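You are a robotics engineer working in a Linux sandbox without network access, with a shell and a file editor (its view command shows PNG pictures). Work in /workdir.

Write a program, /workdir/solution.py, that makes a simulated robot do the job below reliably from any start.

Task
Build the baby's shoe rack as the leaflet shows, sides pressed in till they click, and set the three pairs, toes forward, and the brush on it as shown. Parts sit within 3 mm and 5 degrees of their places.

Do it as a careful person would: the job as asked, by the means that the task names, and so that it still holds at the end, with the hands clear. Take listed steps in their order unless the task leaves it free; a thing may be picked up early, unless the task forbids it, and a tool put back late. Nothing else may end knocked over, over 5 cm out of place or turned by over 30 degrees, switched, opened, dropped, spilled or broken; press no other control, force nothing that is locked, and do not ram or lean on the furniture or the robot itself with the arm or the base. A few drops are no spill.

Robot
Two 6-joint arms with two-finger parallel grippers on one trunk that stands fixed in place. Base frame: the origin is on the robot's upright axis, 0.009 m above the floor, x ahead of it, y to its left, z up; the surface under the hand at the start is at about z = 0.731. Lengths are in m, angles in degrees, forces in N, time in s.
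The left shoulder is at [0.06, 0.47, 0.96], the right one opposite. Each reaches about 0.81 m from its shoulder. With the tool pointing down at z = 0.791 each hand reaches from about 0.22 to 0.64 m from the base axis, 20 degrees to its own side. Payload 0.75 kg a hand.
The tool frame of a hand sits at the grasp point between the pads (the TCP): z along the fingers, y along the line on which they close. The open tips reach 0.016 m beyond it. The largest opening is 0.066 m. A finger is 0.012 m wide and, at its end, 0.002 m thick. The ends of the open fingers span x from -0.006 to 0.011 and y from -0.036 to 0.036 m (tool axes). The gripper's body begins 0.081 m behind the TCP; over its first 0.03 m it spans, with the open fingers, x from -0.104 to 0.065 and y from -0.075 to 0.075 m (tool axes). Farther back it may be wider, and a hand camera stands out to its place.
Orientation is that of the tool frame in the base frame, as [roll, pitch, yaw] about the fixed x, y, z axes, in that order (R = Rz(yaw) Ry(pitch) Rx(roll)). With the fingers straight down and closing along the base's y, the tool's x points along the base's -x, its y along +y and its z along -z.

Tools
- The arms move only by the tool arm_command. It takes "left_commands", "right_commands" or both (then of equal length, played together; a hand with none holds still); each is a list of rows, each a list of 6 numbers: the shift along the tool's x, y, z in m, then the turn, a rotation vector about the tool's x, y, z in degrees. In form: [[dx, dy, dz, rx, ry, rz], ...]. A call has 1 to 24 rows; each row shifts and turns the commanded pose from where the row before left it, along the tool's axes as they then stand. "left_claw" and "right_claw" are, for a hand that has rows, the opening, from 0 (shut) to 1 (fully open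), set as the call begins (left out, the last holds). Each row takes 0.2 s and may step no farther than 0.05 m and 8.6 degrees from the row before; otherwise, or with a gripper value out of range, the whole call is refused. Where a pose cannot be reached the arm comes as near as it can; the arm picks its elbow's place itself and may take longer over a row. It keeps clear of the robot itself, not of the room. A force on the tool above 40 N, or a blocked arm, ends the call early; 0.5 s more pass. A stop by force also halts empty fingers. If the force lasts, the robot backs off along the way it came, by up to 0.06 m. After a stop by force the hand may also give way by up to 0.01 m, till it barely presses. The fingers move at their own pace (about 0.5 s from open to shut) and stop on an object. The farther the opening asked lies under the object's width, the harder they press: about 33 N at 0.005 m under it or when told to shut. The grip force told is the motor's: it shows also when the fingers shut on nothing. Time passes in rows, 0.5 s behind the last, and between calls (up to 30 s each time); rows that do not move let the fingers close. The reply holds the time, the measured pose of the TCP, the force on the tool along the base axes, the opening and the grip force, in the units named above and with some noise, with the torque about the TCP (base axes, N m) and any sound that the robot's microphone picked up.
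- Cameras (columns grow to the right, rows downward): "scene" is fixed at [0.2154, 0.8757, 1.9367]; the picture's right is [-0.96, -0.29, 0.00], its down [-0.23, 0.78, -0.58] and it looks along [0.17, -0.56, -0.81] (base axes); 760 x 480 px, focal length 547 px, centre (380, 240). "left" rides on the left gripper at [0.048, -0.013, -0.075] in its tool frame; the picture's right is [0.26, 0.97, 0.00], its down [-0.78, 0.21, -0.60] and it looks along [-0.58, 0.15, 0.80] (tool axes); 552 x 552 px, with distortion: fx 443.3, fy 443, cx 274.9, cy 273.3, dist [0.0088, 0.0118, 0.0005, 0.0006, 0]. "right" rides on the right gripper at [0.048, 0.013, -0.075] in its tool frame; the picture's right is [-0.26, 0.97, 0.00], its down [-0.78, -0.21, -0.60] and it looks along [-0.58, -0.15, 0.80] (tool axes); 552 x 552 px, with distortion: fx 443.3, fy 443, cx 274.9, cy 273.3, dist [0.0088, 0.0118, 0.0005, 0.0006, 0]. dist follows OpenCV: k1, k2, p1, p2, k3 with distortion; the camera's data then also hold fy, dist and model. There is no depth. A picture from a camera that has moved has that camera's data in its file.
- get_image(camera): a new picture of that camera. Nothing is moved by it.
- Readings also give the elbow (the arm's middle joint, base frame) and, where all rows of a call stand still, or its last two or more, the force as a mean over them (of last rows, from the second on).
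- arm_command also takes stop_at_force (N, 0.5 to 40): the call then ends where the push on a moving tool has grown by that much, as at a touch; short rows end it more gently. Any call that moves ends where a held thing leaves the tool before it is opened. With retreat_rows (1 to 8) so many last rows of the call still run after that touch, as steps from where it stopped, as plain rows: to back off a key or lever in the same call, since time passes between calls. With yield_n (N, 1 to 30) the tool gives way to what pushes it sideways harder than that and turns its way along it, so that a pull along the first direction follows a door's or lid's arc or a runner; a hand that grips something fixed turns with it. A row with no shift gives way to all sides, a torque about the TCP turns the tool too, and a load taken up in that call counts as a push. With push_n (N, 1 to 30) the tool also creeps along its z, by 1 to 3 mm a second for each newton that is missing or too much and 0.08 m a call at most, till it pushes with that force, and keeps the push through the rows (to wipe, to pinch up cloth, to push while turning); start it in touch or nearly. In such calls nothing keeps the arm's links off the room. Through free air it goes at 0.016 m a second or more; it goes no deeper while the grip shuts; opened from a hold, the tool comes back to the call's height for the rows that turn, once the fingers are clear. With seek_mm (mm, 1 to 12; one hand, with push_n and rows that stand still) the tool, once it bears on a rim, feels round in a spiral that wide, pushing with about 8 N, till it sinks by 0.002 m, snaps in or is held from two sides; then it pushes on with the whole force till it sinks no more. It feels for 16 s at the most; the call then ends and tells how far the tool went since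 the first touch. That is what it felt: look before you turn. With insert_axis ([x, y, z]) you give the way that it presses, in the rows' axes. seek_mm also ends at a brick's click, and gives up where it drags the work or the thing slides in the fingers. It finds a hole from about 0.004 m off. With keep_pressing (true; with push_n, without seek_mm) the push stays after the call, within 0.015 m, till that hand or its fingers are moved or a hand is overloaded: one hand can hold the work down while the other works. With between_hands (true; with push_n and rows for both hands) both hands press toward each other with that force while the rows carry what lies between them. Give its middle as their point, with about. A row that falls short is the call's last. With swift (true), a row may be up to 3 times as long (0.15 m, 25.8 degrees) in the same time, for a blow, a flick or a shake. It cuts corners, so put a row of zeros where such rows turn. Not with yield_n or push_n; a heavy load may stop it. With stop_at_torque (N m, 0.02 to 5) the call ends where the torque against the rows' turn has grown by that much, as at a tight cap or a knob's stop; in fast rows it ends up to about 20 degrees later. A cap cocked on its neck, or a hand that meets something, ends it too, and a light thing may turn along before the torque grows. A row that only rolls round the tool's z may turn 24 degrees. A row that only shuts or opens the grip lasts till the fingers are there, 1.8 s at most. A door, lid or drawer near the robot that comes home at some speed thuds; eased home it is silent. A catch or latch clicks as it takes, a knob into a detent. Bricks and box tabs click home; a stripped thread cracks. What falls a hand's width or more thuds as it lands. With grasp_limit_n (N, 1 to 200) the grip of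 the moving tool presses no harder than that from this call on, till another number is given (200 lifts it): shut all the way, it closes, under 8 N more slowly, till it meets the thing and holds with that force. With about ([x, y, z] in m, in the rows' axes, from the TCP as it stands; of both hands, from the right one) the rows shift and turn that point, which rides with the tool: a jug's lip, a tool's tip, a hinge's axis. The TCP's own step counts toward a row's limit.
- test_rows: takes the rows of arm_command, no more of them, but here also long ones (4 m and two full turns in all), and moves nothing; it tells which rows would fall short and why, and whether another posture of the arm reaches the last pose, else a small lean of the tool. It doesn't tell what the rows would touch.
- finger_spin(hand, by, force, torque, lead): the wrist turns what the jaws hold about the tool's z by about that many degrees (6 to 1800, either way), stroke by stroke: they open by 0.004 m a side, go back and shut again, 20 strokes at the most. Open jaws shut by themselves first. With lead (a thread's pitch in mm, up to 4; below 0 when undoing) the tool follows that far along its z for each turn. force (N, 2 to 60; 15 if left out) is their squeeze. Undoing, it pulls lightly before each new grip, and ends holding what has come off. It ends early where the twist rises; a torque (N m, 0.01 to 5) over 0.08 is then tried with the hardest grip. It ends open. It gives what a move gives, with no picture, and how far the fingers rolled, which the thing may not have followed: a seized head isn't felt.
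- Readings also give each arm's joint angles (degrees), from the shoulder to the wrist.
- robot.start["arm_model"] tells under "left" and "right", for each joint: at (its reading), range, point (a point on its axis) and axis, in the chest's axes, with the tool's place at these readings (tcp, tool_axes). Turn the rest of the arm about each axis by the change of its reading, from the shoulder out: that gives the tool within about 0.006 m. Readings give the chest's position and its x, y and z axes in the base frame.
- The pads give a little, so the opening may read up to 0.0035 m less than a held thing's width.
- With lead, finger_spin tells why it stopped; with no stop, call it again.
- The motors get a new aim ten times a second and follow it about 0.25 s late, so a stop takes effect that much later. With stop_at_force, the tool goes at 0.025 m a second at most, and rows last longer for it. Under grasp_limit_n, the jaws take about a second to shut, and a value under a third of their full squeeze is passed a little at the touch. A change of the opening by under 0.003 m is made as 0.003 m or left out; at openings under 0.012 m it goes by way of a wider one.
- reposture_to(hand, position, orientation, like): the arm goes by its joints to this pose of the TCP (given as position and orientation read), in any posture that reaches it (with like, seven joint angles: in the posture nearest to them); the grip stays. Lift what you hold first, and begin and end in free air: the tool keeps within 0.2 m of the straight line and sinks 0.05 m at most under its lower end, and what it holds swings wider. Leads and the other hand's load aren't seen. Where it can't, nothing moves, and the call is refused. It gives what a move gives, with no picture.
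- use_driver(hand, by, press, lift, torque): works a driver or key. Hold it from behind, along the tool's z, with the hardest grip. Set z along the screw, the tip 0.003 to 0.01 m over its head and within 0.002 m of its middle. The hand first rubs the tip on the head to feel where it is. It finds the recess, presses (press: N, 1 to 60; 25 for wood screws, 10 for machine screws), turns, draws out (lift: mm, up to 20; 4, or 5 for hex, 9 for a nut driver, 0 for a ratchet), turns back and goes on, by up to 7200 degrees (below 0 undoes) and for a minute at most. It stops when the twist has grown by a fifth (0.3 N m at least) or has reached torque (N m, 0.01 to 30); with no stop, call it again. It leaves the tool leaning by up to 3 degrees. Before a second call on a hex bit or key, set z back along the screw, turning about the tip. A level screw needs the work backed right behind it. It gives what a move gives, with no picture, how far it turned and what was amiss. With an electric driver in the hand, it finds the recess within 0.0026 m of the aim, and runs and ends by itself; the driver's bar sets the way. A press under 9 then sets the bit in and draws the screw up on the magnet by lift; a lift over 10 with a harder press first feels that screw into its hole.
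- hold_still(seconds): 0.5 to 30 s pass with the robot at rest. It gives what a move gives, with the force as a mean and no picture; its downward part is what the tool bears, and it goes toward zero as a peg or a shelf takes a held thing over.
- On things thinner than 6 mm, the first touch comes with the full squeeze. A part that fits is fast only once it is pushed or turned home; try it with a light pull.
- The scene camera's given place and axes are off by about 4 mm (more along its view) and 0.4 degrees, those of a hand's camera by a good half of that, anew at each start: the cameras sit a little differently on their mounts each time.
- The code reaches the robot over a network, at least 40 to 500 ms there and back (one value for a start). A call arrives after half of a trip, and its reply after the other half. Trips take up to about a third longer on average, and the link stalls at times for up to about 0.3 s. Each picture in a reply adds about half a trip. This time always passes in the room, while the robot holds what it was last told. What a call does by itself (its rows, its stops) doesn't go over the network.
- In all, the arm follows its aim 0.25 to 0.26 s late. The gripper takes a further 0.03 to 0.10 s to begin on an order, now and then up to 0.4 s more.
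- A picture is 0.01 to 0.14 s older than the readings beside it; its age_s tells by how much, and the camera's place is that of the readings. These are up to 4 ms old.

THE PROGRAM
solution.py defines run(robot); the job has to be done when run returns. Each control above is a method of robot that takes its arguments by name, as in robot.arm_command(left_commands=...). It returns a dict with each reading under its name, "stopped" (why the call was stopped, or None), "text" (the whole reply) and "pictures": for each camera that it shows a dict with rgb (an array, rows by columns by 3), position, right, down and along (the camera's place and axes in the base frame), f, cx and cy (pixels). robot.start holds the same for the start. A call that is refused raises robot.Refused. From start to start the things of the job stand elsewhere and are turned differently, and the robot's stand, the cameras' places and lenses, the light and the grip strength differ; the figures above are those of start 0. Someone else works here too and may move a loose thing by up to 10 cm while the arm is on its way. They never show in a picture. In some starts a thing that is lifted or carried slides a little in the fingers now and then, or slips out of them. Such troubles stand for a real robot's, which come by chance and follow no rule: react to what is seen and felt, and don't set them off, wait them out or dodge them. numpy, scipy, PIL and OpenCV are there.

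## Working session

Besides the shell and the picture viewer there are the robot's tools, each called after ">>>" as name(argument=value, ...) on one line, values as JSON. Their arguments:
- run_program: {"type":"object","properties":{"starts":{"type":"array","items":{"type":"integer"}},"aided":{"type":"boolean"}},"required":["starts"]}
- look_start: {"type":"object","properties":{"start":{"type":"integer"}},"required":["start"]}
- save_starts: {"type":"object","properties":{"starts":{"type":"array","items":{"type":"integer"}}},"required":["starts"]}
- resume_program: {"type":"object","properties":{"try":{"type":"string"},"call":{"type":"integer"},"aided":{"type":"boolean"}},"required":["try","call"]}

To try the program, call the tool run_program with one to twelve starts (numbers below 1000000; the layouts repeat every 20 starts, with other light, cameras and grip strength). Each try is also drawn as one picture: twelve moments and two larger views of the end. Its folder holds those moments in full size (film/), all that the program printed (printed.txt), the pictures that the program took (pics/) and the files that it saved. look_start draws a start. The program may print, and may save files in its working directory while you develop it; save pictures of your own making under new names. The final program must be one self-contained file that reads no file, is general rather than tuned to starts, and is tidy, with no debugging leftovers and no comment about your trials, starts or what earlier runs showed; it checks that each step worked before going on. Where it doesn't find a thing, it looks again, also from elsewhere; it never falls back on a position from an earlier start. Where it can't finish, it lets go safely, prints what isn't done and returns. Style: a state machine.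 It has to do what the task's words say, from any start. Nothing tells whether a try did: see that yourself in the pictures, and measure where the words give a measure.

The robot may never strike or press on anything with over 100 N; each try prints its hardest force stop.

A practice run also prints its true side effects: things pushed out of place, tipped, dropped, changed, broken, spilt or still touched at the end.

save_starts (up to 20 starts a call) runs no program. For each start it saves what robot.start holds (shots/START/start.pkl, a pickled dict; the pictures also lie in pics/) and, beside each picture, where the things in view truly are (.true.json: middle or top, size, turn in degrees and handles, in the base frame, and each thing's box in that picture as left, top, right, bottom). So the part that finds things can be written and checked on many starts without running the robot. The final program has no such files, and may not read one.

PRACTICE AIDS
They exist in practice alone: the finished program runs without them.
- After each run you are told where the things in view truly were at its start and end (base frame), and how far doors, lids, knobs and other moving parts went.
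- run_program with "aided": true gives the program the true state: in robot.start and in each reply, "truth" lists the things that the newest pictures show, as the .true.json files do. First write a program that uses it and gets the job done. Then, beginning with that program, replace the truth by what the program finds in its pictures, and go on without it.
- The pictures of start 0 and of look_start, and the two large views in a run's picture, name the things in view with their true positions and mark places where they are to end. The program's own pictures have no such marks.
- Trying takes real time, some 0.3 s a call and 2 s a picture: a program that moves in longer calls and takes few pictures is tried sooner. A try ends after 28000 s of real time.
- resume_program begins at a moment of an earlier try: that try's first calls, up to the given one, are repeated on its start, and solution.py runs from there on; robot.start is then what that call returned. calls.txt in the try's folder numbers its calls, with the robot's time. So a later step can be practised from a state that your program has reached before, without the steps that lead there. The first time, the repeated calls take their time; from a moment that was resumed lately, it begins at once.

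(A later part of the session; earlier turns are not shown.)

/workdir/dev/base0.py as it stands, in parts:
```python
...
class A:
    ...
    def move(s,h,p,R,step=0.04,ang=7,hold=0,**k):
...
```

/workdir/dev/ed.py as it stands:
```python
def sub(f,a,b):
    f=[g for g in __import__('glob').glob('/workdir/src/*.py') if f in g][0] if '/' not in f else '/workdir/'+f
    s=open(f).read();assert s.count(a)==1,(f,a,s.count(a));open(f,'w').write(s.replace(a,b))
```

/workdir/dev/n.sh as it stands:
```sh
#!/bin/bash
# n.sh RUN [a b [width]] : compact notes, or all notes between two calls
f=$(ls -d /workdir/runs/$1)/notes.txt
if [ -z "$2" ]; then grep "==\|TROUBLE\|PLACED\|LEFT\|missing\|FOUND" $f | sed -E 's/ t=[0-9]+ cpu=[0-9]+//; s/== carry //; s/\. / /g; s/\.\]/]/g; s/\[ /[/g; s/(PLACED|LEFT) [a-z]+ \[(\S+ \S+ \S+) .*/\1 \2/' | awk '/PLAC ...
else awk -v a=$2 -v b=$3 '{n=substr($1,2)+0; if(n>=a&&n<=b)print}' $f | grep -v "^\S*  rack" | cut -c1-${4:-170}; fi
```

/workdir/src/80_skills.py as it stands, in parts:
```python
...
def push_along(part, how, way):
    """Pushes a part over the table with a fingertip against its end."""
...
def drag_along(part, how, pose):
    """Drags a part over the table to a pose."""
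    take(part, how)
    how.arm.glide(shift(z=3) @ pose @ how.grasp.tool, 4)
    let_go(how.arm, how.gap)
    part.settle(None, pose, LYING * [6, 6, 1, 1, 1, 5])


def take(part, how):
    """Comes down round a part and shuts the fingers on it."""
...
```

```bash
cd /workdir/dev; ./n.sh '040*' | tail; cat ../src/60_room.py
```

```text
[528] == drag slat 5 left lean10 roll-24 at[118 -1 9] cost 12.50 from [187 447 0] to [227 447 0] -> LEFT 2.21 -3.87 0.13
[548] == push slat 5 left lean39 roll-3 at[-106 11 10] cost 4.67 from [223 445 0] to [224 330 0] -> LEFT -0.52 16.15 0.12
[566] slat 5 left lean-10 roll16 at[0 -1 7] cost 2.38 from [240 333 1] SLOT [0 -110 29] -> PLACED 0.47 0.06 0.13


# -------------------------------------------------------------------- room

LYING, TILTED, SLID = spread(1, 1, 0.01, 0.001, 0.001, 1), spread(*[1.5] * 6), spread(5, 1, 5, 3, 6, 2)
PUSHED, ROUGHLY = LYING * [12, 12, 1, 1, 1, 3], LYING * [5, 5, 1, 1, 1, 3]
# The robot's platform, arm bases and mast, and the bounds that the arms keep to, in the base frame.
FIXTURES = np.array([[-500, -640, 770, 171, 640, 832], [-80, 375, 832, 145, 565, 905],
                     [-80, -565, 832, 145, -375, 905], [-80, -40, 832, 40, 40, 2000],
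                     [-900, -999, 0, 999, -665, 2000], [-900, 790, 0, 999, 999, 2000],
                     [890, -999, 0, 999, 999, 2000]], float)
TABLE_TOP = np.array([[-2000.0, -2000.0, -300.0, 2000.0, 2000.0, 0.0]])
MAP_CELL = 3.0
MAP = np.stack(np.meshgrid(np.arange(130, 880, MAP_CELL), np.arange(-690, 720, MAP_CELL)), -1)


def scatter(shape, cov):
    """The largest standard deviation of any of a shape's corners along any axis."""
    motion = np.vstack([adjoint(shift(*-corner))[:3] for corner in corners(shape.bounds)])
    return np.sqrt(((motion @ cov) * motion).sum(1).max())


def skin(shape):
    """Points along the edges of a shape's solids."""
    return np.vstack([np.linspace(a, b, int(norm(a - b) / 14) + 2) for box in shape.solids
                      for a, b in itertools.combinations(corners(box), 2) if (a != b).sum() == 1])


class Obstacles:
    """Boxes in the world, given as (boxes, pose) pairs, and distances to them."""

    def __init__(self, bodies):
        frames = np.array([inverse(pose @ shift(*(box[:3] + box[3:]) / 2)) for boxes, pose in bodies for box in boxes])
        self.axes, self.origin = frames[:, :3, :3], frames[:, :3, 3:]
        self.half = np.array([(box[3:] - box[:3]) / 2 for boxes, _ in bodies for box in boxes])[:, :, None]

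    def distance(self, points):
        excess = np.abs(self.axes @ points.T + self.origin) - self.half
        return (np.sqrt(np.square(np.maximum(excess, 0)).sum(1)) + np.minimum(excess.max(1), 0)).min(0)


class Part(Frame):
    """A thing on the table; `known` tells whether its pose can be trusted."""

    def __init__(self, belief, shape):
        super().__init__(belief, None, np.eye(4), np.zeros(6))
        self.shape, self.known, self.slot, self.home, self.failed_grasps = shape, False, None, None, []
        self.face = self.misses = self.redos = self.setbacks = self.moves = 0

    def settle(self, parent, local, sigma):
        self.put(parent, local, sigma)
        self.known, self.misses, self.face = True, 0, face_of(self.shape, self.pose)
        if self.home is None:
            self.home = self.pose[:3, 3]

    def lose(self):
        self.attach(None)
        self.known, self.slot = False, None

    def flatten(self):
        pose = laid_flat(self.shape, self.pose)
        self.settle(self.parent, self.local @ inverse(self.pose) @ pose, spread(3, 3, 0.2, 0.2, 0.2, 3))

    def scatter(self, other=None):
        jacobian = self.relative(other)[1]
        return scatter(self.shape, jacobian @ self.belief.cov @ jacobian.T)


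class Room:
    """The robot and all that is known about the things round it."""

    def __init__(self, robot):
        self.robot, self.belief = robot, Belief()
        self.base = Frame(self.belief, None, shift(z=-740), spread(0, 0, 10, 0, 0, 0))
        self.arms = [Arm(self, hand) for hand in HANDS]
        frame = Frame(self.belief, self.base, picture_pose(robot.start["pictures"]["scene"]),
                      spread(4, 4, 8, 0.4, 0.4, 0.4))
        self.scene = Record(name="scene", frame=frame, palette=Palette(), arm=None, shots=0)
        shapes = [PLINTH, HOLDER, LEAFLET, SIDE, SIDE, *[SLAT] * 6, RAIL, RAIL, *SHOES.values(), BRUSH]
        self.parts = [Part(self.belief, shape) for shape in shapes]
        self.plinth, self.holder, self.leaflet = self.parts[:3]
        self.pieces = self.parts[3:]
        self.rack, self.clicked, self.table = PLINTH, False, None
        self.random = np.random.default_rng(0)

    def call(self, control, **arguments):
        try:
            reply = getattr(self.robot, control)(**arguments)
        except self.robot.Refused as refusal:
            raise Trouble(f"{control} was refused: {refusal}") from refusal
        self.clicked |= any(sound in str(reply.get("heard")) for sound in ("snap", "click"))
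        for arm in self.arms:
            arm.read(reply)
        return reply

    def other(self, arm):
        return self.arms[arm is self.arms[0]]

    def holder_of(self, part):
        return next((arm for arm in self.arms if arm.held is part), None)

    def missing(self):
        return [part for part in self.parts if not part.known and part is not self.leaflet]

    def solids(self, without=()):
        return [(FIXTURES, self.base.pose)] + [(part.shape.solids, part.pose) for part in self.parts
                                               if part.known and part not in without]

    def obstacles(self, without=(), more=()):
        """All that is in the arms' way; what is missing may lie anywhere on the table or on the rack."""
        unknown = shift(z=105 if not self.holder.known else 35 if self.missing() else 0)
        heaped = [(part.shape.solids, unknown @ part.pose) for part in self.built() if self.missing()]
        return Obstacles([(TABLE_TOP, unknown), *self.solids(without), *heaped, *more])

    def bodies(self, view, without=()):
        to_camera = inverse(view.pose)
        return [(part.shape, to_camera @ part.pose) for part in self.parts if part.known and part not in without]

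    def built(self):
        return [self.plinth] + [part for part in self.pieces if part.slot and part.shape in GUIDED]

    def fill(self, slot, part):
        """Notes that a part is in its slot, and brings the shape of the whole rack up to date."""
        part.slot = slot
        part.attach(self.plinth)
        if part.shape in GUIDED:
            boxes = [(apply(member.relative(self.plinth)[0], (box[:3] + box[3:]) / 2), (box[3:] - box[:3]) / 2, paint)
                     for member in self.built() for box, paint in zip(member.shape.boxes, member.shape.paints)]
            self.rack = BoxShape("rack", *[(*np.column_stack([middle - half, middle + half]).ravel(), paint, SHARP)
                                           for middle, half, paint in boxes])

    def hide_robot(self, view):
        """Blanks what the arms may cover in a view."""
        to_camera = inverse(view.pose)
        for arm in self.arms:
            own = arm is view.camera.arm
            for finger in finger_points(FINGER_HULL, arm.gap):
                view.cover(view.clear, apply(to_camera @ arm.tool.pose, finger), 4 if own else 2)
            if not own:
                centres, radii = arm.spheres(arm.tool.q)
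                for centre, radius in zip(apply(to_camera, centres), radii):
                    if centre[2] > radius:
                        view.cover(view.clear, centre + radius * BALL, 1)
        view.cover(view.clear, apply(to_camera @ self.base.pose, PLATFORM_SKIN), 1)

    def shoot(self, camera):
        """Takes a picture; a hand's camera is checked against its fingers."""
        picture = self.robot.get_image(camera=camera.name)["pictures"][camera.name]
        arm = camera.arm
        if arm:
            arm.note_pose(picture_pose(picture) @ inverse(arm.mount))
            self.belief.fade(arm.tool.slack, JOINT_SLACK, 0.5)
        view = View(picture, camera)
        camera.shots, camera.view = camera.shots + 1, view
        if arm and camera.shots <= 8 and arm.gap > 30:
            pose, jacobian = arm.fingers.relative(camera.frame)
            fit = fit_shape(view, FingerShape(arm.gap), pose, jacobian @ self.belief.cov @ jacobian.T, [])
            if fit and fit.share > 0.6:
                self.belief.fuse(jacobian, fit.information, fit.pull)
        view.pose = camera.frame.pose
        self.hide_robot(view)
        return view

    def match(self, view, part, widen=None):
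        """Fits a part to a view and takes the result in if it is convincing.

        With `widen`, the part is allowed to have moved by that much.
        """
        arm, shape = self.holder_of(part), part.shape
        pose, jacobian = (arm.glimpse if arm and view.camera is arm.camera else part).relative(view.camera.frame)
        if not view.shows(apply(pose, corners(shape.bounds))):
            return None
        if arm and shape.name == "shoe":
            shape = ShoeShape(shape.paint, shape.curve, np.clip(arm.gap / arm.grasp.width, 0.8, 0.93))
        cov = jacobian @ self.belief.cov @ jacobian.T + (0 if widen is None else covariance(widen, part.local))
        fit = fit_shape(view, shape, pose, cov, self.bodies(view, [part]))
        if fit:
            needed = np.interp(scatter(shape, cov), [1.5, 4, 12, 30], [6, 14, 26, 45])
            fit.absent = fit.share < 0.5 and fit.count > 18 or shape in REVERSIBLE and misses_ends(shape, fit)
            fit.good = fit.share > 0.62 and fit.count * fit.share > needed and fit.surprise < 5 and not fit.absent
            if fit.good:
                if widen is not None:
                    part.blur(widen)
                self.belief.fuse(jacobian, fit.information, fit.pull)
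                view.pose = view.camera.frame.pose
                view.learn_colours(fit)
        return fit

    def track_rack(self, view):
        """Notices if the rack has been pushed, by fitting it as a whole."""
        pose, jacobian = self.plinth.relative(view.camera.frame)
        cov, others = jacobian @ self.belief.cov @ jacobian.T, self.bodies(view, self.built())
        still = fit_shape(view, self.rack, pose, cov, others)
        if still and still.count > 30 and still.share < 0.9:
            moved = fit_shape(view, self.rack, pose, cov + covariance(PUSHED, self.plinth.local), others)
            note("  rack", still.count, still.share, moved and moved.share, moved and fmt(moved.twist))
            if moved and moved.share > max(0.72, still.share + 0.07):
                self.plinth.blur(PUSHED)
                self.belief.fuse(jacobian, moved.information / 9, moved.pull / 9)

    def observe(self, camera):
        """Takes a picture and brings all that it shows up to date."""
        view = self.shoot(camera)
        if self.plinth.known:
            self.track_rack(view)
        for part in sorted(self.parts, key=lambda p: (p is not self.plinth, p.known and p.scatter(camera.frame))):
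            if part.known and part is not self.leaflet:
                loose = part.parent is None and part is not self.plinth
                fit = self.match(view, part, LYING * [0.3, 0.3, 1, 1, 1, 0.2] if loose else None)
                if fit and not fit.good and fit.count > 18 and not part.slot and part is not self.plinth:
                    fit = self.match(view, part, SLID if self.holder_of(part) else LYING * [5, 5, 1, 1, 1, 2])
                if fit:
                    part.misses = 0 if fit.good else part.misses + fit.absent
                view.fits[part] = fit
        return view

    def sight(self, view, plane):
        """How well a view shows points that no known thing covers; 1 is from 300 mm straight above."""
        mask = view.clear.copy()
        for shape, pose in self.bodies(view):
            for box in shape.solids:
                if apply(view.pose @ pose, corners(box))[:, 2].max() > plane[0, 0, 2] - 8:
                    view.cover(mask, apply(pose, corners(box)), 0)
        points = apply(inverse(view.pose), plane)
        seen = sample(mask, view.pixels(points), cv2.INTER_NEAREST) * (points[..., 2] > 50)
        return seen * (300 * (view.pose[2, 3] - plane[..., 2]) / np.square(points).sum(2)) ** 2

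    def paint_map(self, views, paints, height):
        """For each cell of a level plane: how much it looks like the paints, and whether it was seen."""
        total, weights = np.zeros(MAP.shape[:2], np.float32), np.zeros(MAP.shape[:2], np.float32)
        plane = np.dstack([MAP, np.full(MAP.shape[:2], height)])
        for view in views:
            points = apply(inverse(view.pose), plane)
            weight = self.sight(view, plane)
            total += weight * sample(view.chance(paints), view.pixels(points))
            weights += weight
        return total / np.maximum(weights, 1e-9), np.float32(weights > 0)

    def map_table(self, views):
        """Notes for each cell of the map how far it lies inside what was seen to be the table top."""
        bare = np.uint8(self.paint_map(views, [TABLE], 0)[0] > 0.5)
        for part in self.parts:
            if part.known and part is not self.leaflet:
                cells = (apply(part.pose, corners(part.shape.bounds))[:, :2] - MAP[0, 0]) / MAP_CELL
                cv2.fillConvexPoly(bare, cv2.convexHull(np.int32(cells)), 1)
        bare = np.pad(cv2.medianBlur(bare, 5), 20)
        top = binary_fill_holes(cv2.morphologyEx(bare, cv2.MORPH_CLOSE, np.ones((17, 17), np.uint8)))
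        labels = cv2.connectedComponents(np.uint8(top))[1]
        top = np.uint8(labels == np.bincount(labels[top]).argmax())
        self.table = MAP_CELL * cv2.distanceTransform(top, cv2.DIST_L2, 3)[20:-20, 20:-20]

    def table_area(self):
        """The cells of the map that are on the table top or close by."""
        return (cv2.dilate(self.table, np.ones((21, 21), np.uint8)) > 0) & (MAP[..., 0] > 180)

    def inland(self, points):
        return sample(self.table, (points[..., :2] - MAP[0, 0]) / MAP_CELL)

    def candidates(self, views, shape, count):
        """Pairs of opposite poses at which a shape that stands on the table fits the colours best."""
        half, shoe = (shape.bounds[3:5] - shape.bounds[:2]) / 2, shape.name == "shoe"
        height = 25 if shape is FULL_HOLDER else shape.bounds[5] - (9 if shoe else 3)
        paint, seen = self.paint_map(views, list(set(shape.paints) - {DARK}), height)
        span = MAP_CELL * np.arange(-int(norm(half) / MAP_CELL) - 7, int(norm(half) / MAP_CELL) + 8)
        offsets = np.stack(np.meshgrid(span, span), -1)
        yaws = np.arange(0, 180, 4 if half.max() > 80 else 10) * DEG
        scores = []
        for yaw in yaws:
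            excess = np.abs(offsets @ turn(2, yaw)[:2, :2]) - half
            inside = excess.max(2) < (-3 if shoe else 0)
            kernel = 2.0 * inside / inside.sum()
            for axis in (0, 1):
                rim = (excess[..., axis] > 5) & (excess[..., axis] < 16) & (excess[..., 1 - axis] < 0)
                kernel -= 0.7 * rim / rim.sum()
            scores.append(cv2.filter2D(paint - 0.25 * seen, -1, np.float32(kernel), borderType=cv2.BORDER_CONSTANT))
        best, which = np.max(scores, 0), np.argmax(scores, 0)
        poses = []
        while len(poses) < count and best.max() > 0.55:
            cell = np.unravel_index(best.argmax(), best.shape)
            spot = shift(*MAP[cell]) @ turn(2, yaws[which[cell]])
            best[(np.abs((MAP - MAP[cell]) @ spot[:2, :2]) < half * 0.7 + 6).all(2)] = 0
            poses.append([spot @ turn(2, flip) @ shift(*-middle_of(shape)[:2]) for flip in (0, np.pi)])
        return poses

    def appraise(self, views, shape, pose, cov):
        """Fits a supposed part to the views that show it best, and rates the outcome."""
        middle, rating = apply(pose, middle_of(shape)), np.zeros(3)
        views = [view for view in views if view.shows(apply(inverse(view.pose) @ pose, corners(shape.bounds)))]

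        def worth(view):
            pixels = view.pixels(apply(inverse(view.pose) @ pose, skin(shape)))
            return sample(view.clear, pixels, cv2.INTER_NEAREST).mean() ** 2 / norm(view.pose[:3, 3] - middle)

        for view in sorted(views, key=worth, reverse=True)[:3]:
            fit = fit_shape(view, shape, inverse(view.pose) @ pose, cov, self.bodies(view))
            if fit:
                rating += fit.count * np.array([1, fit.share, fit.quality])
                if fit.share < 0.4 and fit.count > 25:
                    break
                pose = pose @ from_twist(fit.twist)
                cov = np.linalg.solve(np.eye(6) + cov @ fit.information, cov) + covariance(0.4 * LYING, pose)
        count, doubt = max(rating[0], 1e-6), 1 + scatter(shape, cov)
        return Record(shape=shape, pose=pose, share=rating[1] / count, quality=rating[2] / count,
                      good=rating[1] > max(0.66 * count, 25), sigma=LYING * [doubt, doubt, 1, 1, 1, 1.5])

    def standing_finds(self, views, shape, count, sigma=ROUGHLY):
        """Fits a shape at the likeliest places where it may stand on the table."""
        return [max((self.appraise(views, variant, pose, covariance(sigma, pose)) for variant in variants_of(shape)
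                     for pose in pair[:1 + (shape not in REVERSIBLE)]), key=lambda find: find.quality)
                for pair in self.candidates(views, shape, count)]

    def adopt(self, views, finds, parts):
        """Gives parts of one kind the best of the finds that don't lie in something else."""
        parts = list(parts)
        for find in sorted(finds, key=lambda find: -find.quality):
            core = apply(find.pose, (skin(find.shape) + middle_of(find.shape)) / 2)
            others = Obstacles(self.solids()[:1] + [(part.shape.boxes, part.pose) for part in self.parts if part.known])
            if parts and find.good and others.distance(core).min() > 0:
                part = parts.pop()
                part.shape = shape = find.shape
                pose = find.pose if find.sigma is TILTED else laid_flat(shape, find.pose)
                part.settle(None, self.by_notches(views, shape, pose) if shape in BARS else pose, find.sigma)

    def by_notches(self, views, shape, pose):
        """The pose of a bar, turned round its length as its notches show."""
        votes = sum(notch_votes(view, shape, inverse(view.pose) @ pose, self.bodies(view)) for view in views)
        note("notches", votes)
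        quarters = max(range(0, 4, 1 if shape is SLAT else 2), key=lambda count: votes[count] + (count == 0))
        return pose @ turned_over(shape, quarters)

    def discover(self, views, parts, sigma=ROUGHLY):
        """Looks in the views for parts of one kind that stand on the table."""
        self.adopt(views, self.standing_finds(views, parts[0].shape, 2 * len(parts) + 2, sigma), parts)

    def discover_leaflet(self, view):
        """Finds the leaflet's stand, which faces the robot from the back of the table."""
        stand = turn(2, -90 * DEG) @ turn(0, -30 * DEG)
        finds = [self.appraise([view], LEAFLET, shift(x, y) @ stand, covariance(spread(30, 30, 3, 0.5, 0.5, 5), stand))
                 for x in range(620, 820, 60) for y in range(-200, 300, 70)]
        find = max(finds, key=lambda find: find.quality * find.good)
        if find.good:
            self.leaflet.settle(None, find.pose, LYING)


PLATFORM_SKIN = skin(Record(solids=FIXTURES[:1]))
BALL = unit(np.array([point for point in itertools.product((-1, 0, 1), repeat=3) if any(point)], float)) * 1.05
```

```bash
cd /workdir/dev; python3 - <<'E'
from ed import sub
sub('90_job','''        push_along(move.part, move.take, (move.leave.pose - move.take.pose)[:3, 3])
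''','''        push_along(move.part, move.take, (move.leave.pose - move.take.pose)[:3, 3])
        move.part.failed_grasps = []
''')
sub('90_job','''        drag_along(move.part, move.take, move.leave.pose)
''','''        drag_along(move.part, move.take, move.leave.pose)
        move.part.failed_grasps = []
''')
E
ls ../runs/033_start159/film; python3 -c "
from PIL import Image; print(Image.open('/workdir/runs/033_start159/film.png').size)"; cat ev.py; ls ../start0/pics
```

```text
00_0s.png
01_58s.png
02_97s.png
03_176s.png
04_285s.png
05_434s.png
06_612s.png
07_840s.png
08_1043s.png
09_1285s.png
10_1501s.png
11_1708s.png
(1280, 1000)
import pickle,sys,glob,numpy as np,re
from scipy.optimize import least_squares
Y=[-110,-78,-46,-14,20,52,84,116];BAR=np.array([[0,y,(29.4,84.4)[i//4]+8*(i%4==3)] for i,y in enumerate(Y)])
SH=np.array([[x+d,y,z] for x,y,z in((-50,-76.5,51.4),(50,-76.5,51.4),(-50,53.5,106.4)) for d in(-22,22)]+[[50,52,105.4]])
for d in [d for a in sys.argv[1:] for d in sorted(glob.glob('/workdir/runs/'+a))]:
    T={}
    try: L=pickle.load(open(d+'/log.pkl','rb'));T=L[-1][2]['truth']
    except Exception: pass
    N=open(d+'/notes.txt').read();s=d[-12:]+' '+open(d+'/printed.txt').read().strip().split('\n')[-1][-60:]
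    P=[t for t in T if 'plinth' in t['name']]
    if P:
        c=np.array(P[0]['centre'])*1e3;pts=lambda ks:np.array([t['centre'] for t in T if any(k in t['name'] for k in ks)]).reshape(-1,3)*1e3
        def loc(p,v): a=np.radians(P[0]['yaw']+v[2]);return (p-c-[*v[:2],0])@np.array([[np.cos(a),-np.sin(a),0],[np.sin(a),np.cos(a),0],[0,0,1]])
        def err(p,G): e=p[:,None]-G;return e[range(len(p)),np.linalg.norm(e,axis=2).argmin(1)]
        v=least_squares(lambda v:np.r_[err(loc(pts(['slat','rail']),v),BAR).ravel(),v*1.5],[0,0,0],loss='cauchy').x
        s+=' bars %.1f'%np.linalg.norm(err(loc(pts(['slat','rail']),v),BAR),axis=1).max()+' free '+' '.join('%.1f'%x for x in np.linalg.norm(err(loc(pts(['shoe']),v),SH),axis=1))
    print(s,'catch',sum(float(x)>2.5 for x in re.findall(r'lowered (\S+)',N)),'seat',N.count('== seat'),'search',N.count('== search'),'thud',N.count('thud'))
000_left.json
000_left.png
000_right.json
000_right.png
000_scene.json
000_scene.png
```

View /workdir/runs/033_start159/film.png

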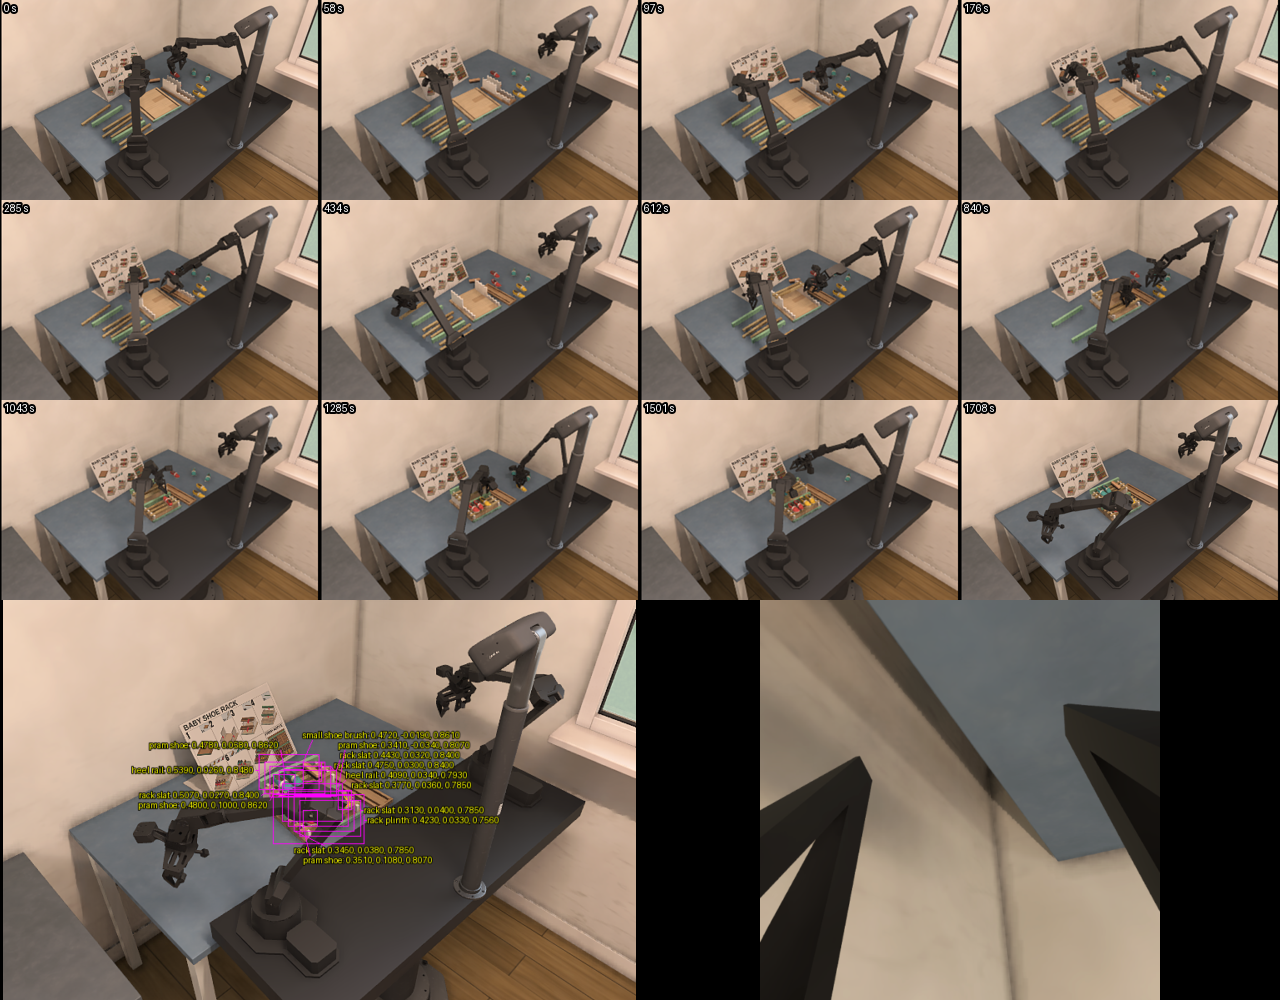

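View /workdir/start0/pics/000_scene.png

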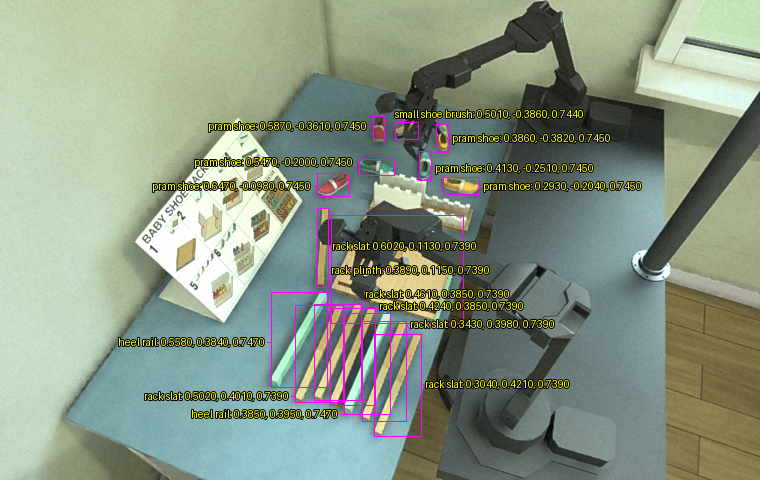

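```bash
cd /workdir; ls pics | head; ls /tmp/*.png | head -40; grep -l -i "leaflet" dev/*.py
```

```text
above.png
lay.png
lay2.png
m.png
m2.png
sheet0.png
sheet1.png
sheet2.png
sheet3.png
sheet4.png
/tmp/a.png
/tmp/b.png
dev/a2.py
dev/d1.py
dev/d2.py
dev/p1.py
dev/p3.py
```

```bash
cd /workdir; python3 -c "
from PIL import Image; import glob
for f in glob.glob('pics/*.png'): print(f, Image.open(f).size)"; head -c 1500 dev/l2.py; echo ----; head -c 1200 dev/rect.py; ls runs | head -20
```

```text
pics/sheet0.png (1520, 960)
pics/m2.png (1230, 1146)
pics/sheet4.png (1520, 960)
pics/lay2.png (1600, 1300)
pics/lay.png (1600, 1300)
pics/above.png (1728, 960)
pics/sheet3.png (1520, 960)
pics/sheet2.png (1520, 960)
pics/m.png (1656, 1656)
pics/sheet1.png (1520, 960)
from lib import *
ims=[]
for n in range(20):
    im=np.full((330,520,3),255,np.uint8);f=lambda q:np.int32(np.c_[(650-q[:,1])/2.5,(850-q[:,0])/2.5])
    for h in HANDS:
        for r in (595,700): cv2.circle(im,tuple(f(SHOULDER[h][None])[0].tolist()),int(r/2.5),(220,220,220))
    cv2.line(im,(0,int((850-171)/2.5)),(520,int((850-171)/2.5)),(0,0,0))
    for t in truth(n):
        nm=[k for k in('plinth','slat','rail','brush','shoe','side') if k in t['name']][0]
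        S=dict(plinth=PLINTH,slat=SLAT,rail=RAIL,brush=BRUSH,shoe=SHOES[RED,1],side=SIDE)[nm]
        P=shift(*np.array(t['centre'][:2])*1e3)@turn(2,t['yaw']*DEG)
        cv2.polylines(im,[cv2.convexHull(f(apply(P,corners(S.bounds))))],True,dict(shoe=(0,0,255),brush=(0,0,0),rail=(0,160,0)).get(nm,(0,120,200)))
    cv2.putText(im,str(n),(5,25),0,.9,(0,0,0),2);ims.append(im[:290])
tile(ims,4,sc=.85)
----
import cv2,numpy as np
K=np.array([[443.3,0,274.9],[0,443,273.3],[0,0,1]]);D=np.array([0.0088,0.0118,0.0005,0.0006,0])
S=3.2
def rect(f,c):
    im=cv2.undistort(cv2.imread(f),K,D)
    # corners: front-left, front-right, back-right, back-left
    dst=np.array([[-125,-140],[125,-140],[125,140],[-125,140]],float)
    px=np.c_[(dst[:,0]+135)*S,(150-dst[:,1])*S].astype('f4')
    H=cv2.getPerspectiveTransform(np.array(c,'f4'),px)
    return im,H
def warp(im,H): return cv2.warpPerspective(im,H,(int(270*S),int(300*S)),flags=cv2.INTER_CUBIC)
c=np.array([[241,48],[48,703],[979,824],[1055,76]])/5+190-0.4
a,Ha=rect('runs/004_start0/pics/107_right.png',c)
A=warp(a,Ha)
def refine(im,H):
    B=warp(im,H);g=lambda x:cv2.cvtColor(x,cv2.COLOR_BGR2GRAY).astype('f4')
    hp=lambda x:(x-cv2.GaussianBlur(x,(0,0),30))/cv2.GaussianBlur(x+5,(0,0),30)
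    W=np.eye(3,dtype='f4')
    for s in (12,6,2):
        _,W=cv2.findTransformECC(cv2.GaussianBlur(hp(g(A)),(0,0),s),cv2.GaussianBlur(hp(g(B)),(0,0),s),W,cv2.MOTION_HOMOGRAPHY,(3,100,1e-6))
    return warp(im,np.linalg.inv(W)@H)
B=refine(*rect('runs/005_start12/pics/012_right.png',[[296,211],[103,293],[190,575],[408,435]]))
C=refine(*rect('runs/005_start14/pi002_start1
003_start0
004_start0
005_start12
005_start14
005_start27
005_start7
006_start12
006_start2
006_start7
007_start0
007_start3
008_start0
009_start0
009_start12
009_start14
009_start7
010_start1
010_start12
010_start13
```

```bash
cd /workdir; python3 - <<'E'
import cv2,glob,numpy as np
best=[]
for d in ['002_start1','003_start0','004_start0']:
    for f in glob.glob(f'runs/{d}/pics/*.png'):
        if 'scene' in f: continue
        im=cv2.imread(f);g=cv2.cvtColor(im,cv2.COLOR_BGR2GRAY)
        best.append((cv2.Canny(g,60,120).mean(),f))
best.sort(reverse=True)
print(best[:12])
ims=[cv2.resize(cv2.imread(f),(330,330),interpolation=cv2.INTER_AREA) for _,f in best[:12]]
cv2.imwrite('/tmp/a.png',np.vstack([np.hstack(ims[i:i+4]) for i in (0,4,8)]))
E
```

```text
[(np.float64(23.24344281663516), 'runs/003_start0/pics/012_left.png'), (np.float64(22.50364287964713), 'runs/003_start0/pics/008_left.png'), (np.float64(22.33291981726528), 'runs/003_start0/pics/010_left.png'), (np.float64(21.47930450535602), 'runs/003_start0/pics/014_left.png'), (np.float64(20.282569313169503), 'runs/003_start0/pics/005_left.png'), (np.float64(19.905137444864526), 'runs/002_start1/pics/000_right.png'), (np.float64(19.083323487712665), 'runs/002_start1/pics/000_left.png'), (np.float64(17.51083018273472), 'runs/003_start0/pics/017_left.png'), (np.float64(16.990292218021423), 'runs/004_start0/pics/107_right.png'), (np.float64(12.560698251417769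), 'runs/003_start0/pics/019_left.png'), (np.float64(11.678629095778199), 'runs/003_start0/pics/035_right.png'), (np.float64(11.641806474480152), 'runs/004_start0/pics/000_left.png')]
```

View /tmp/a.png

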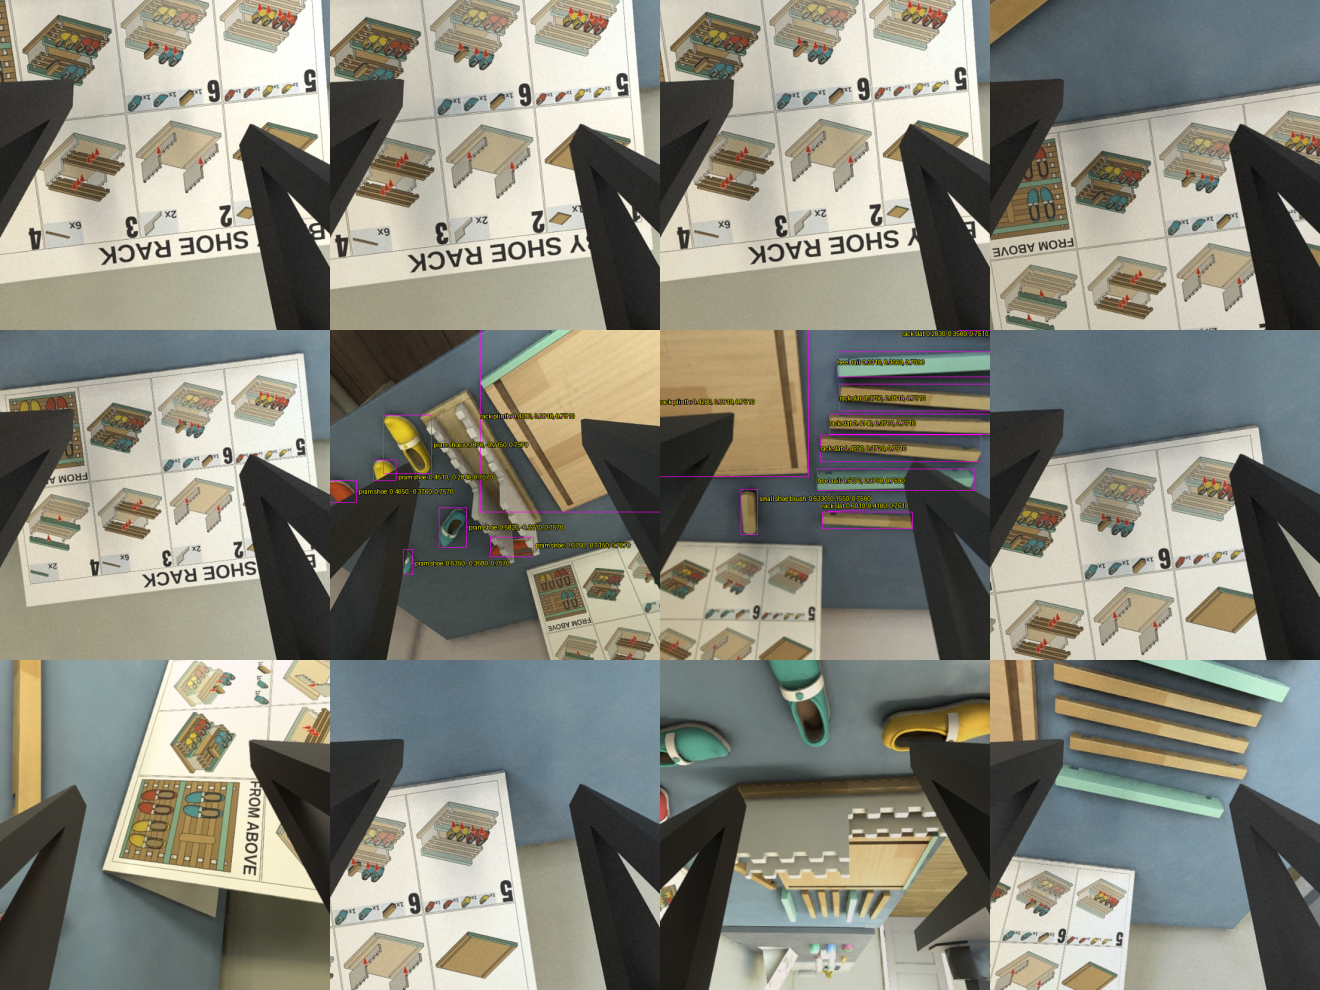

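View /workdir/pics/above.png

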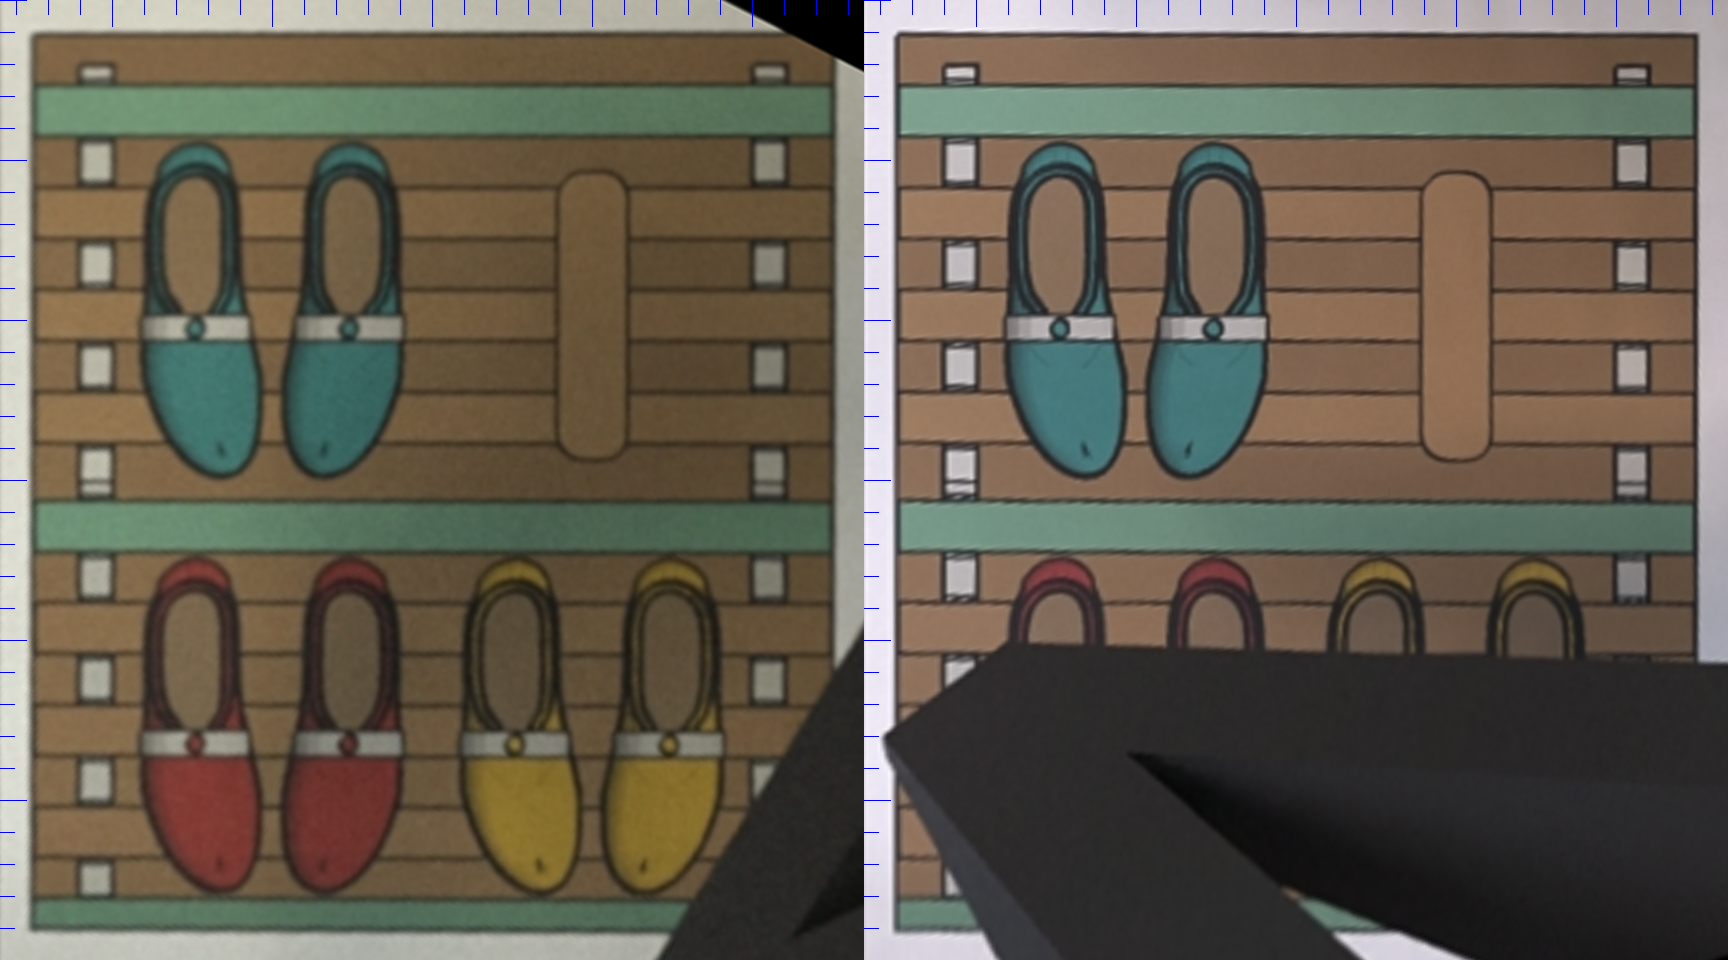

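```bash
cd /workdir; sed -n 1,228p src/20_shapes.py | grep -n "class ShoeShape" -A62; grep -n "^BRUSH\|^SLAT\|^RAIL\|^PLINTH\|^SIDE\|^TIER\|^NOTCH\|^GROOVE" -A1 src/20_shapes.py
```

```text
71:class ShoeShape:
72-    """A shoe with its toe toward -y; the toe curves toward +x or -x as `curve` is 1 or -1."""
73-
74-    name, error = "shoe", ROUGH
75-
76-    def __init__(self, paint, curve, slimness=1.0):
77-        self.paint, self.curve, self.slimness = paint, curve, slimness
78-        self.solids = np.array([[-14, -8, 0, 14, 51, 27], [2.5 * curve - 17.5, -36, 0, 2.5 * curve + 17.5, -8, 19],
79-                                [5.5 * curve - 11, -51, 0, 5.5 * curve + 11, -36, 20]])
80-        uppers, soles = self.solids.copy(), self.solids.copy()
81-        uppers[:, 2] = soles[:, 5] = 8, 7, 11
82-        self.boxes = np.vstack([uppers, soles, [-15, -9, 8, 15, -1, 29]])
83-        self.paints = np.array([paint] * 3 + [WHITE] * 4)
84-        self.bounds = np.array([2 * curve - 19, -52.5, 0, 2 * curve + 19, 52.5, 28])
85-        steps = np.arange(0, len(SHOE_SECTIONS) - 0.9, 1 / 3)
86-        sections = [np.interp(steps, range(len(column)), column) for column in SHOE_SECTIONS.T]
87-        self.grid = self.arches(*np.array(sections)[:, :, None], SHOE_STRAP[6])
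88-        self.normal = unit(np.cross(np.gradient(self.grid, axis=0), np.gradient(self.grid, axis=1))) * curve
89-        self.strap = self.arches(SHOE_STRAP[:2, None], *SHOE_STRAP[2:6], SHOE_STRAP[7])
90-
91-    def arches(self, y, middle, half, low, high, roundness):
92-        angle = np.linspace(0, np.pi, 15)
93-        x = middle + half * np.sign(np.cos(angle)) * np.abs(np.cos(angle)) ** roundness
94-        z = low + (high - low) * np.abs(np.sin(angle)) ** roundness
95-        return np.stack(np.broadcast_arrays(x * self.curve * self.slimness, y, z), -1)
96-
97-    def outline(self, eye):
98-        """The rim of the coloured upper as the eye sees it, and the edges of the strap."""
99-        facing = (unit(eye - self.grid) * self.normal).sum(2)
100-        pieces = []
101-        for a, b in ((np.s_[:-1, :], np.s_[1:, :]), (np.s_[:, :-1], np.s_[:, 1:])):
102-            flips = facing[a] * facing[b] < 0
103-            share = (facing[a][flips] / (facing[a][flips] - facing[b][flips]))[:, None]
104-            point, out = (v[a][flips] * (1 - share) + v[b][flips] * share for v in (self.grid, self.normal))
105-            pieces.append((point, np.cross(out, eye - point), out, self.paint))
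106-        for side in (0, -1):
107-            seen, welt = facing[:, side] > 0, self.grid[:, side]
108-            pieces.append((welt[seen], np.gradient(welt, axis=0)[seen], self.normal[seen, side] - UP, self.paint))
109-        for arch, sign in zip(self.strap, (-1, 1)):
110-            along = unit(np.gradient(arch, axis=0))
111-            seen = (np.cross([0, self.curve, 0], along) * unit(eye - arch)).sum(1) > 0.45
112-            seen[[0, 7, -1]] = False
113-            pieces.append((arch[seen], along[seen], arch[seen] * 0 + [0, sign, 0], WHITE))
114-        point, along, out = (np.vstack([piece[i] for piece in pieces]) for i in range(3))
115-        paint = np.concatenate([np.full(len(piece[0]), piece[3]) for piece in pieces])
116-        return Record(point=point, probe=point, along=unit(along), out=out, paint=paint,
117-                      crease=np.zeros(len(point), bool))
118-
119-
120-def bar_shape(name, height, paint):
121-    rounded = (1.5, 1.0, 1.0)
122-    return BoxShape(name, (-125, 125, -8, 8, 8, height, paint, rounded),
123-                    *[(x0, x1, -8, 8, 0, 8, paint, rounded)
124-                      for x0, x1 in ((-125, -110.5), (-99.5, 99.5), (110.5, 125))])
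125-
126-
127-def side_boxes(x=0.0, z=0.0):
128-    ends = sorted([-130, 0, 0, 130] + [y + half for y in NOTCH_Y for half in (-8.5, 8.5)])
129-    low, high = z + np.array(STEP_HEIGHT) - 8
130-    teeth = [(y0, y1, (low, high)[y1 > 0], z + STEP_HEIGHT[y1 > 0], WHITE, (2.5, 0.3, 0.3))
131-             for y0, y1 in zip(ends[::2], ends[1::2])]
132-    plates = [(-130, 130, z, low, WHITE, SHARP), (0, 130, low, high, WHITE, SHARP)]
133-    return [(x - 5, x + 5, *box) for box in plates + teeth]
6:GROOVE_X, GROOVE_FLOOR, PLINTH_TOP = 105.0, 5.4, 16.0
7:NOTCH_Y = (-110.0, -78.0, -46.0, -14.0, 20.0, 52.0, 84.0, 116.0)
8-STEP_HEIGHT = (40.0, 95.0)
9:TIER = GROOVE_FLOOR + np.array(STEP_HEIGHT)
10-HOLDER_X, HOLDER_FLOOR = 24.0, 5.0
--
145:PLINTH = BoxShape("plinth", *grooved_board(125, GROOVE_X, GROOVE_FLOOR, MINT))
146-HOLDER = BoxShape("holder", *grooved_board(40, HOLDER_X, HOLDER_FLOOR, WOOD))
--
149:SIDE = BoxShape("side", *side_boxes())
150:SIDE.solids = np.array([[-5, -130, 0, 5, 0, STEP_HEIGHT[0]], [-5, 0, 0, 5, 130, STEP_HEIGHT[1]]])
151:SLAT, RAIL = bar_shape("slat", 16, WOOD), bar_shape("rail", 32, MINT)
152:BRUSH = BoxShape("brush", (-11, 11, -45, 45, 14, 26, WOOD, (2, 2, 8)), (-10, 10, -40, 40, 0, 14, DARK, SHARP),
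153-                 error=ROUGH)
```

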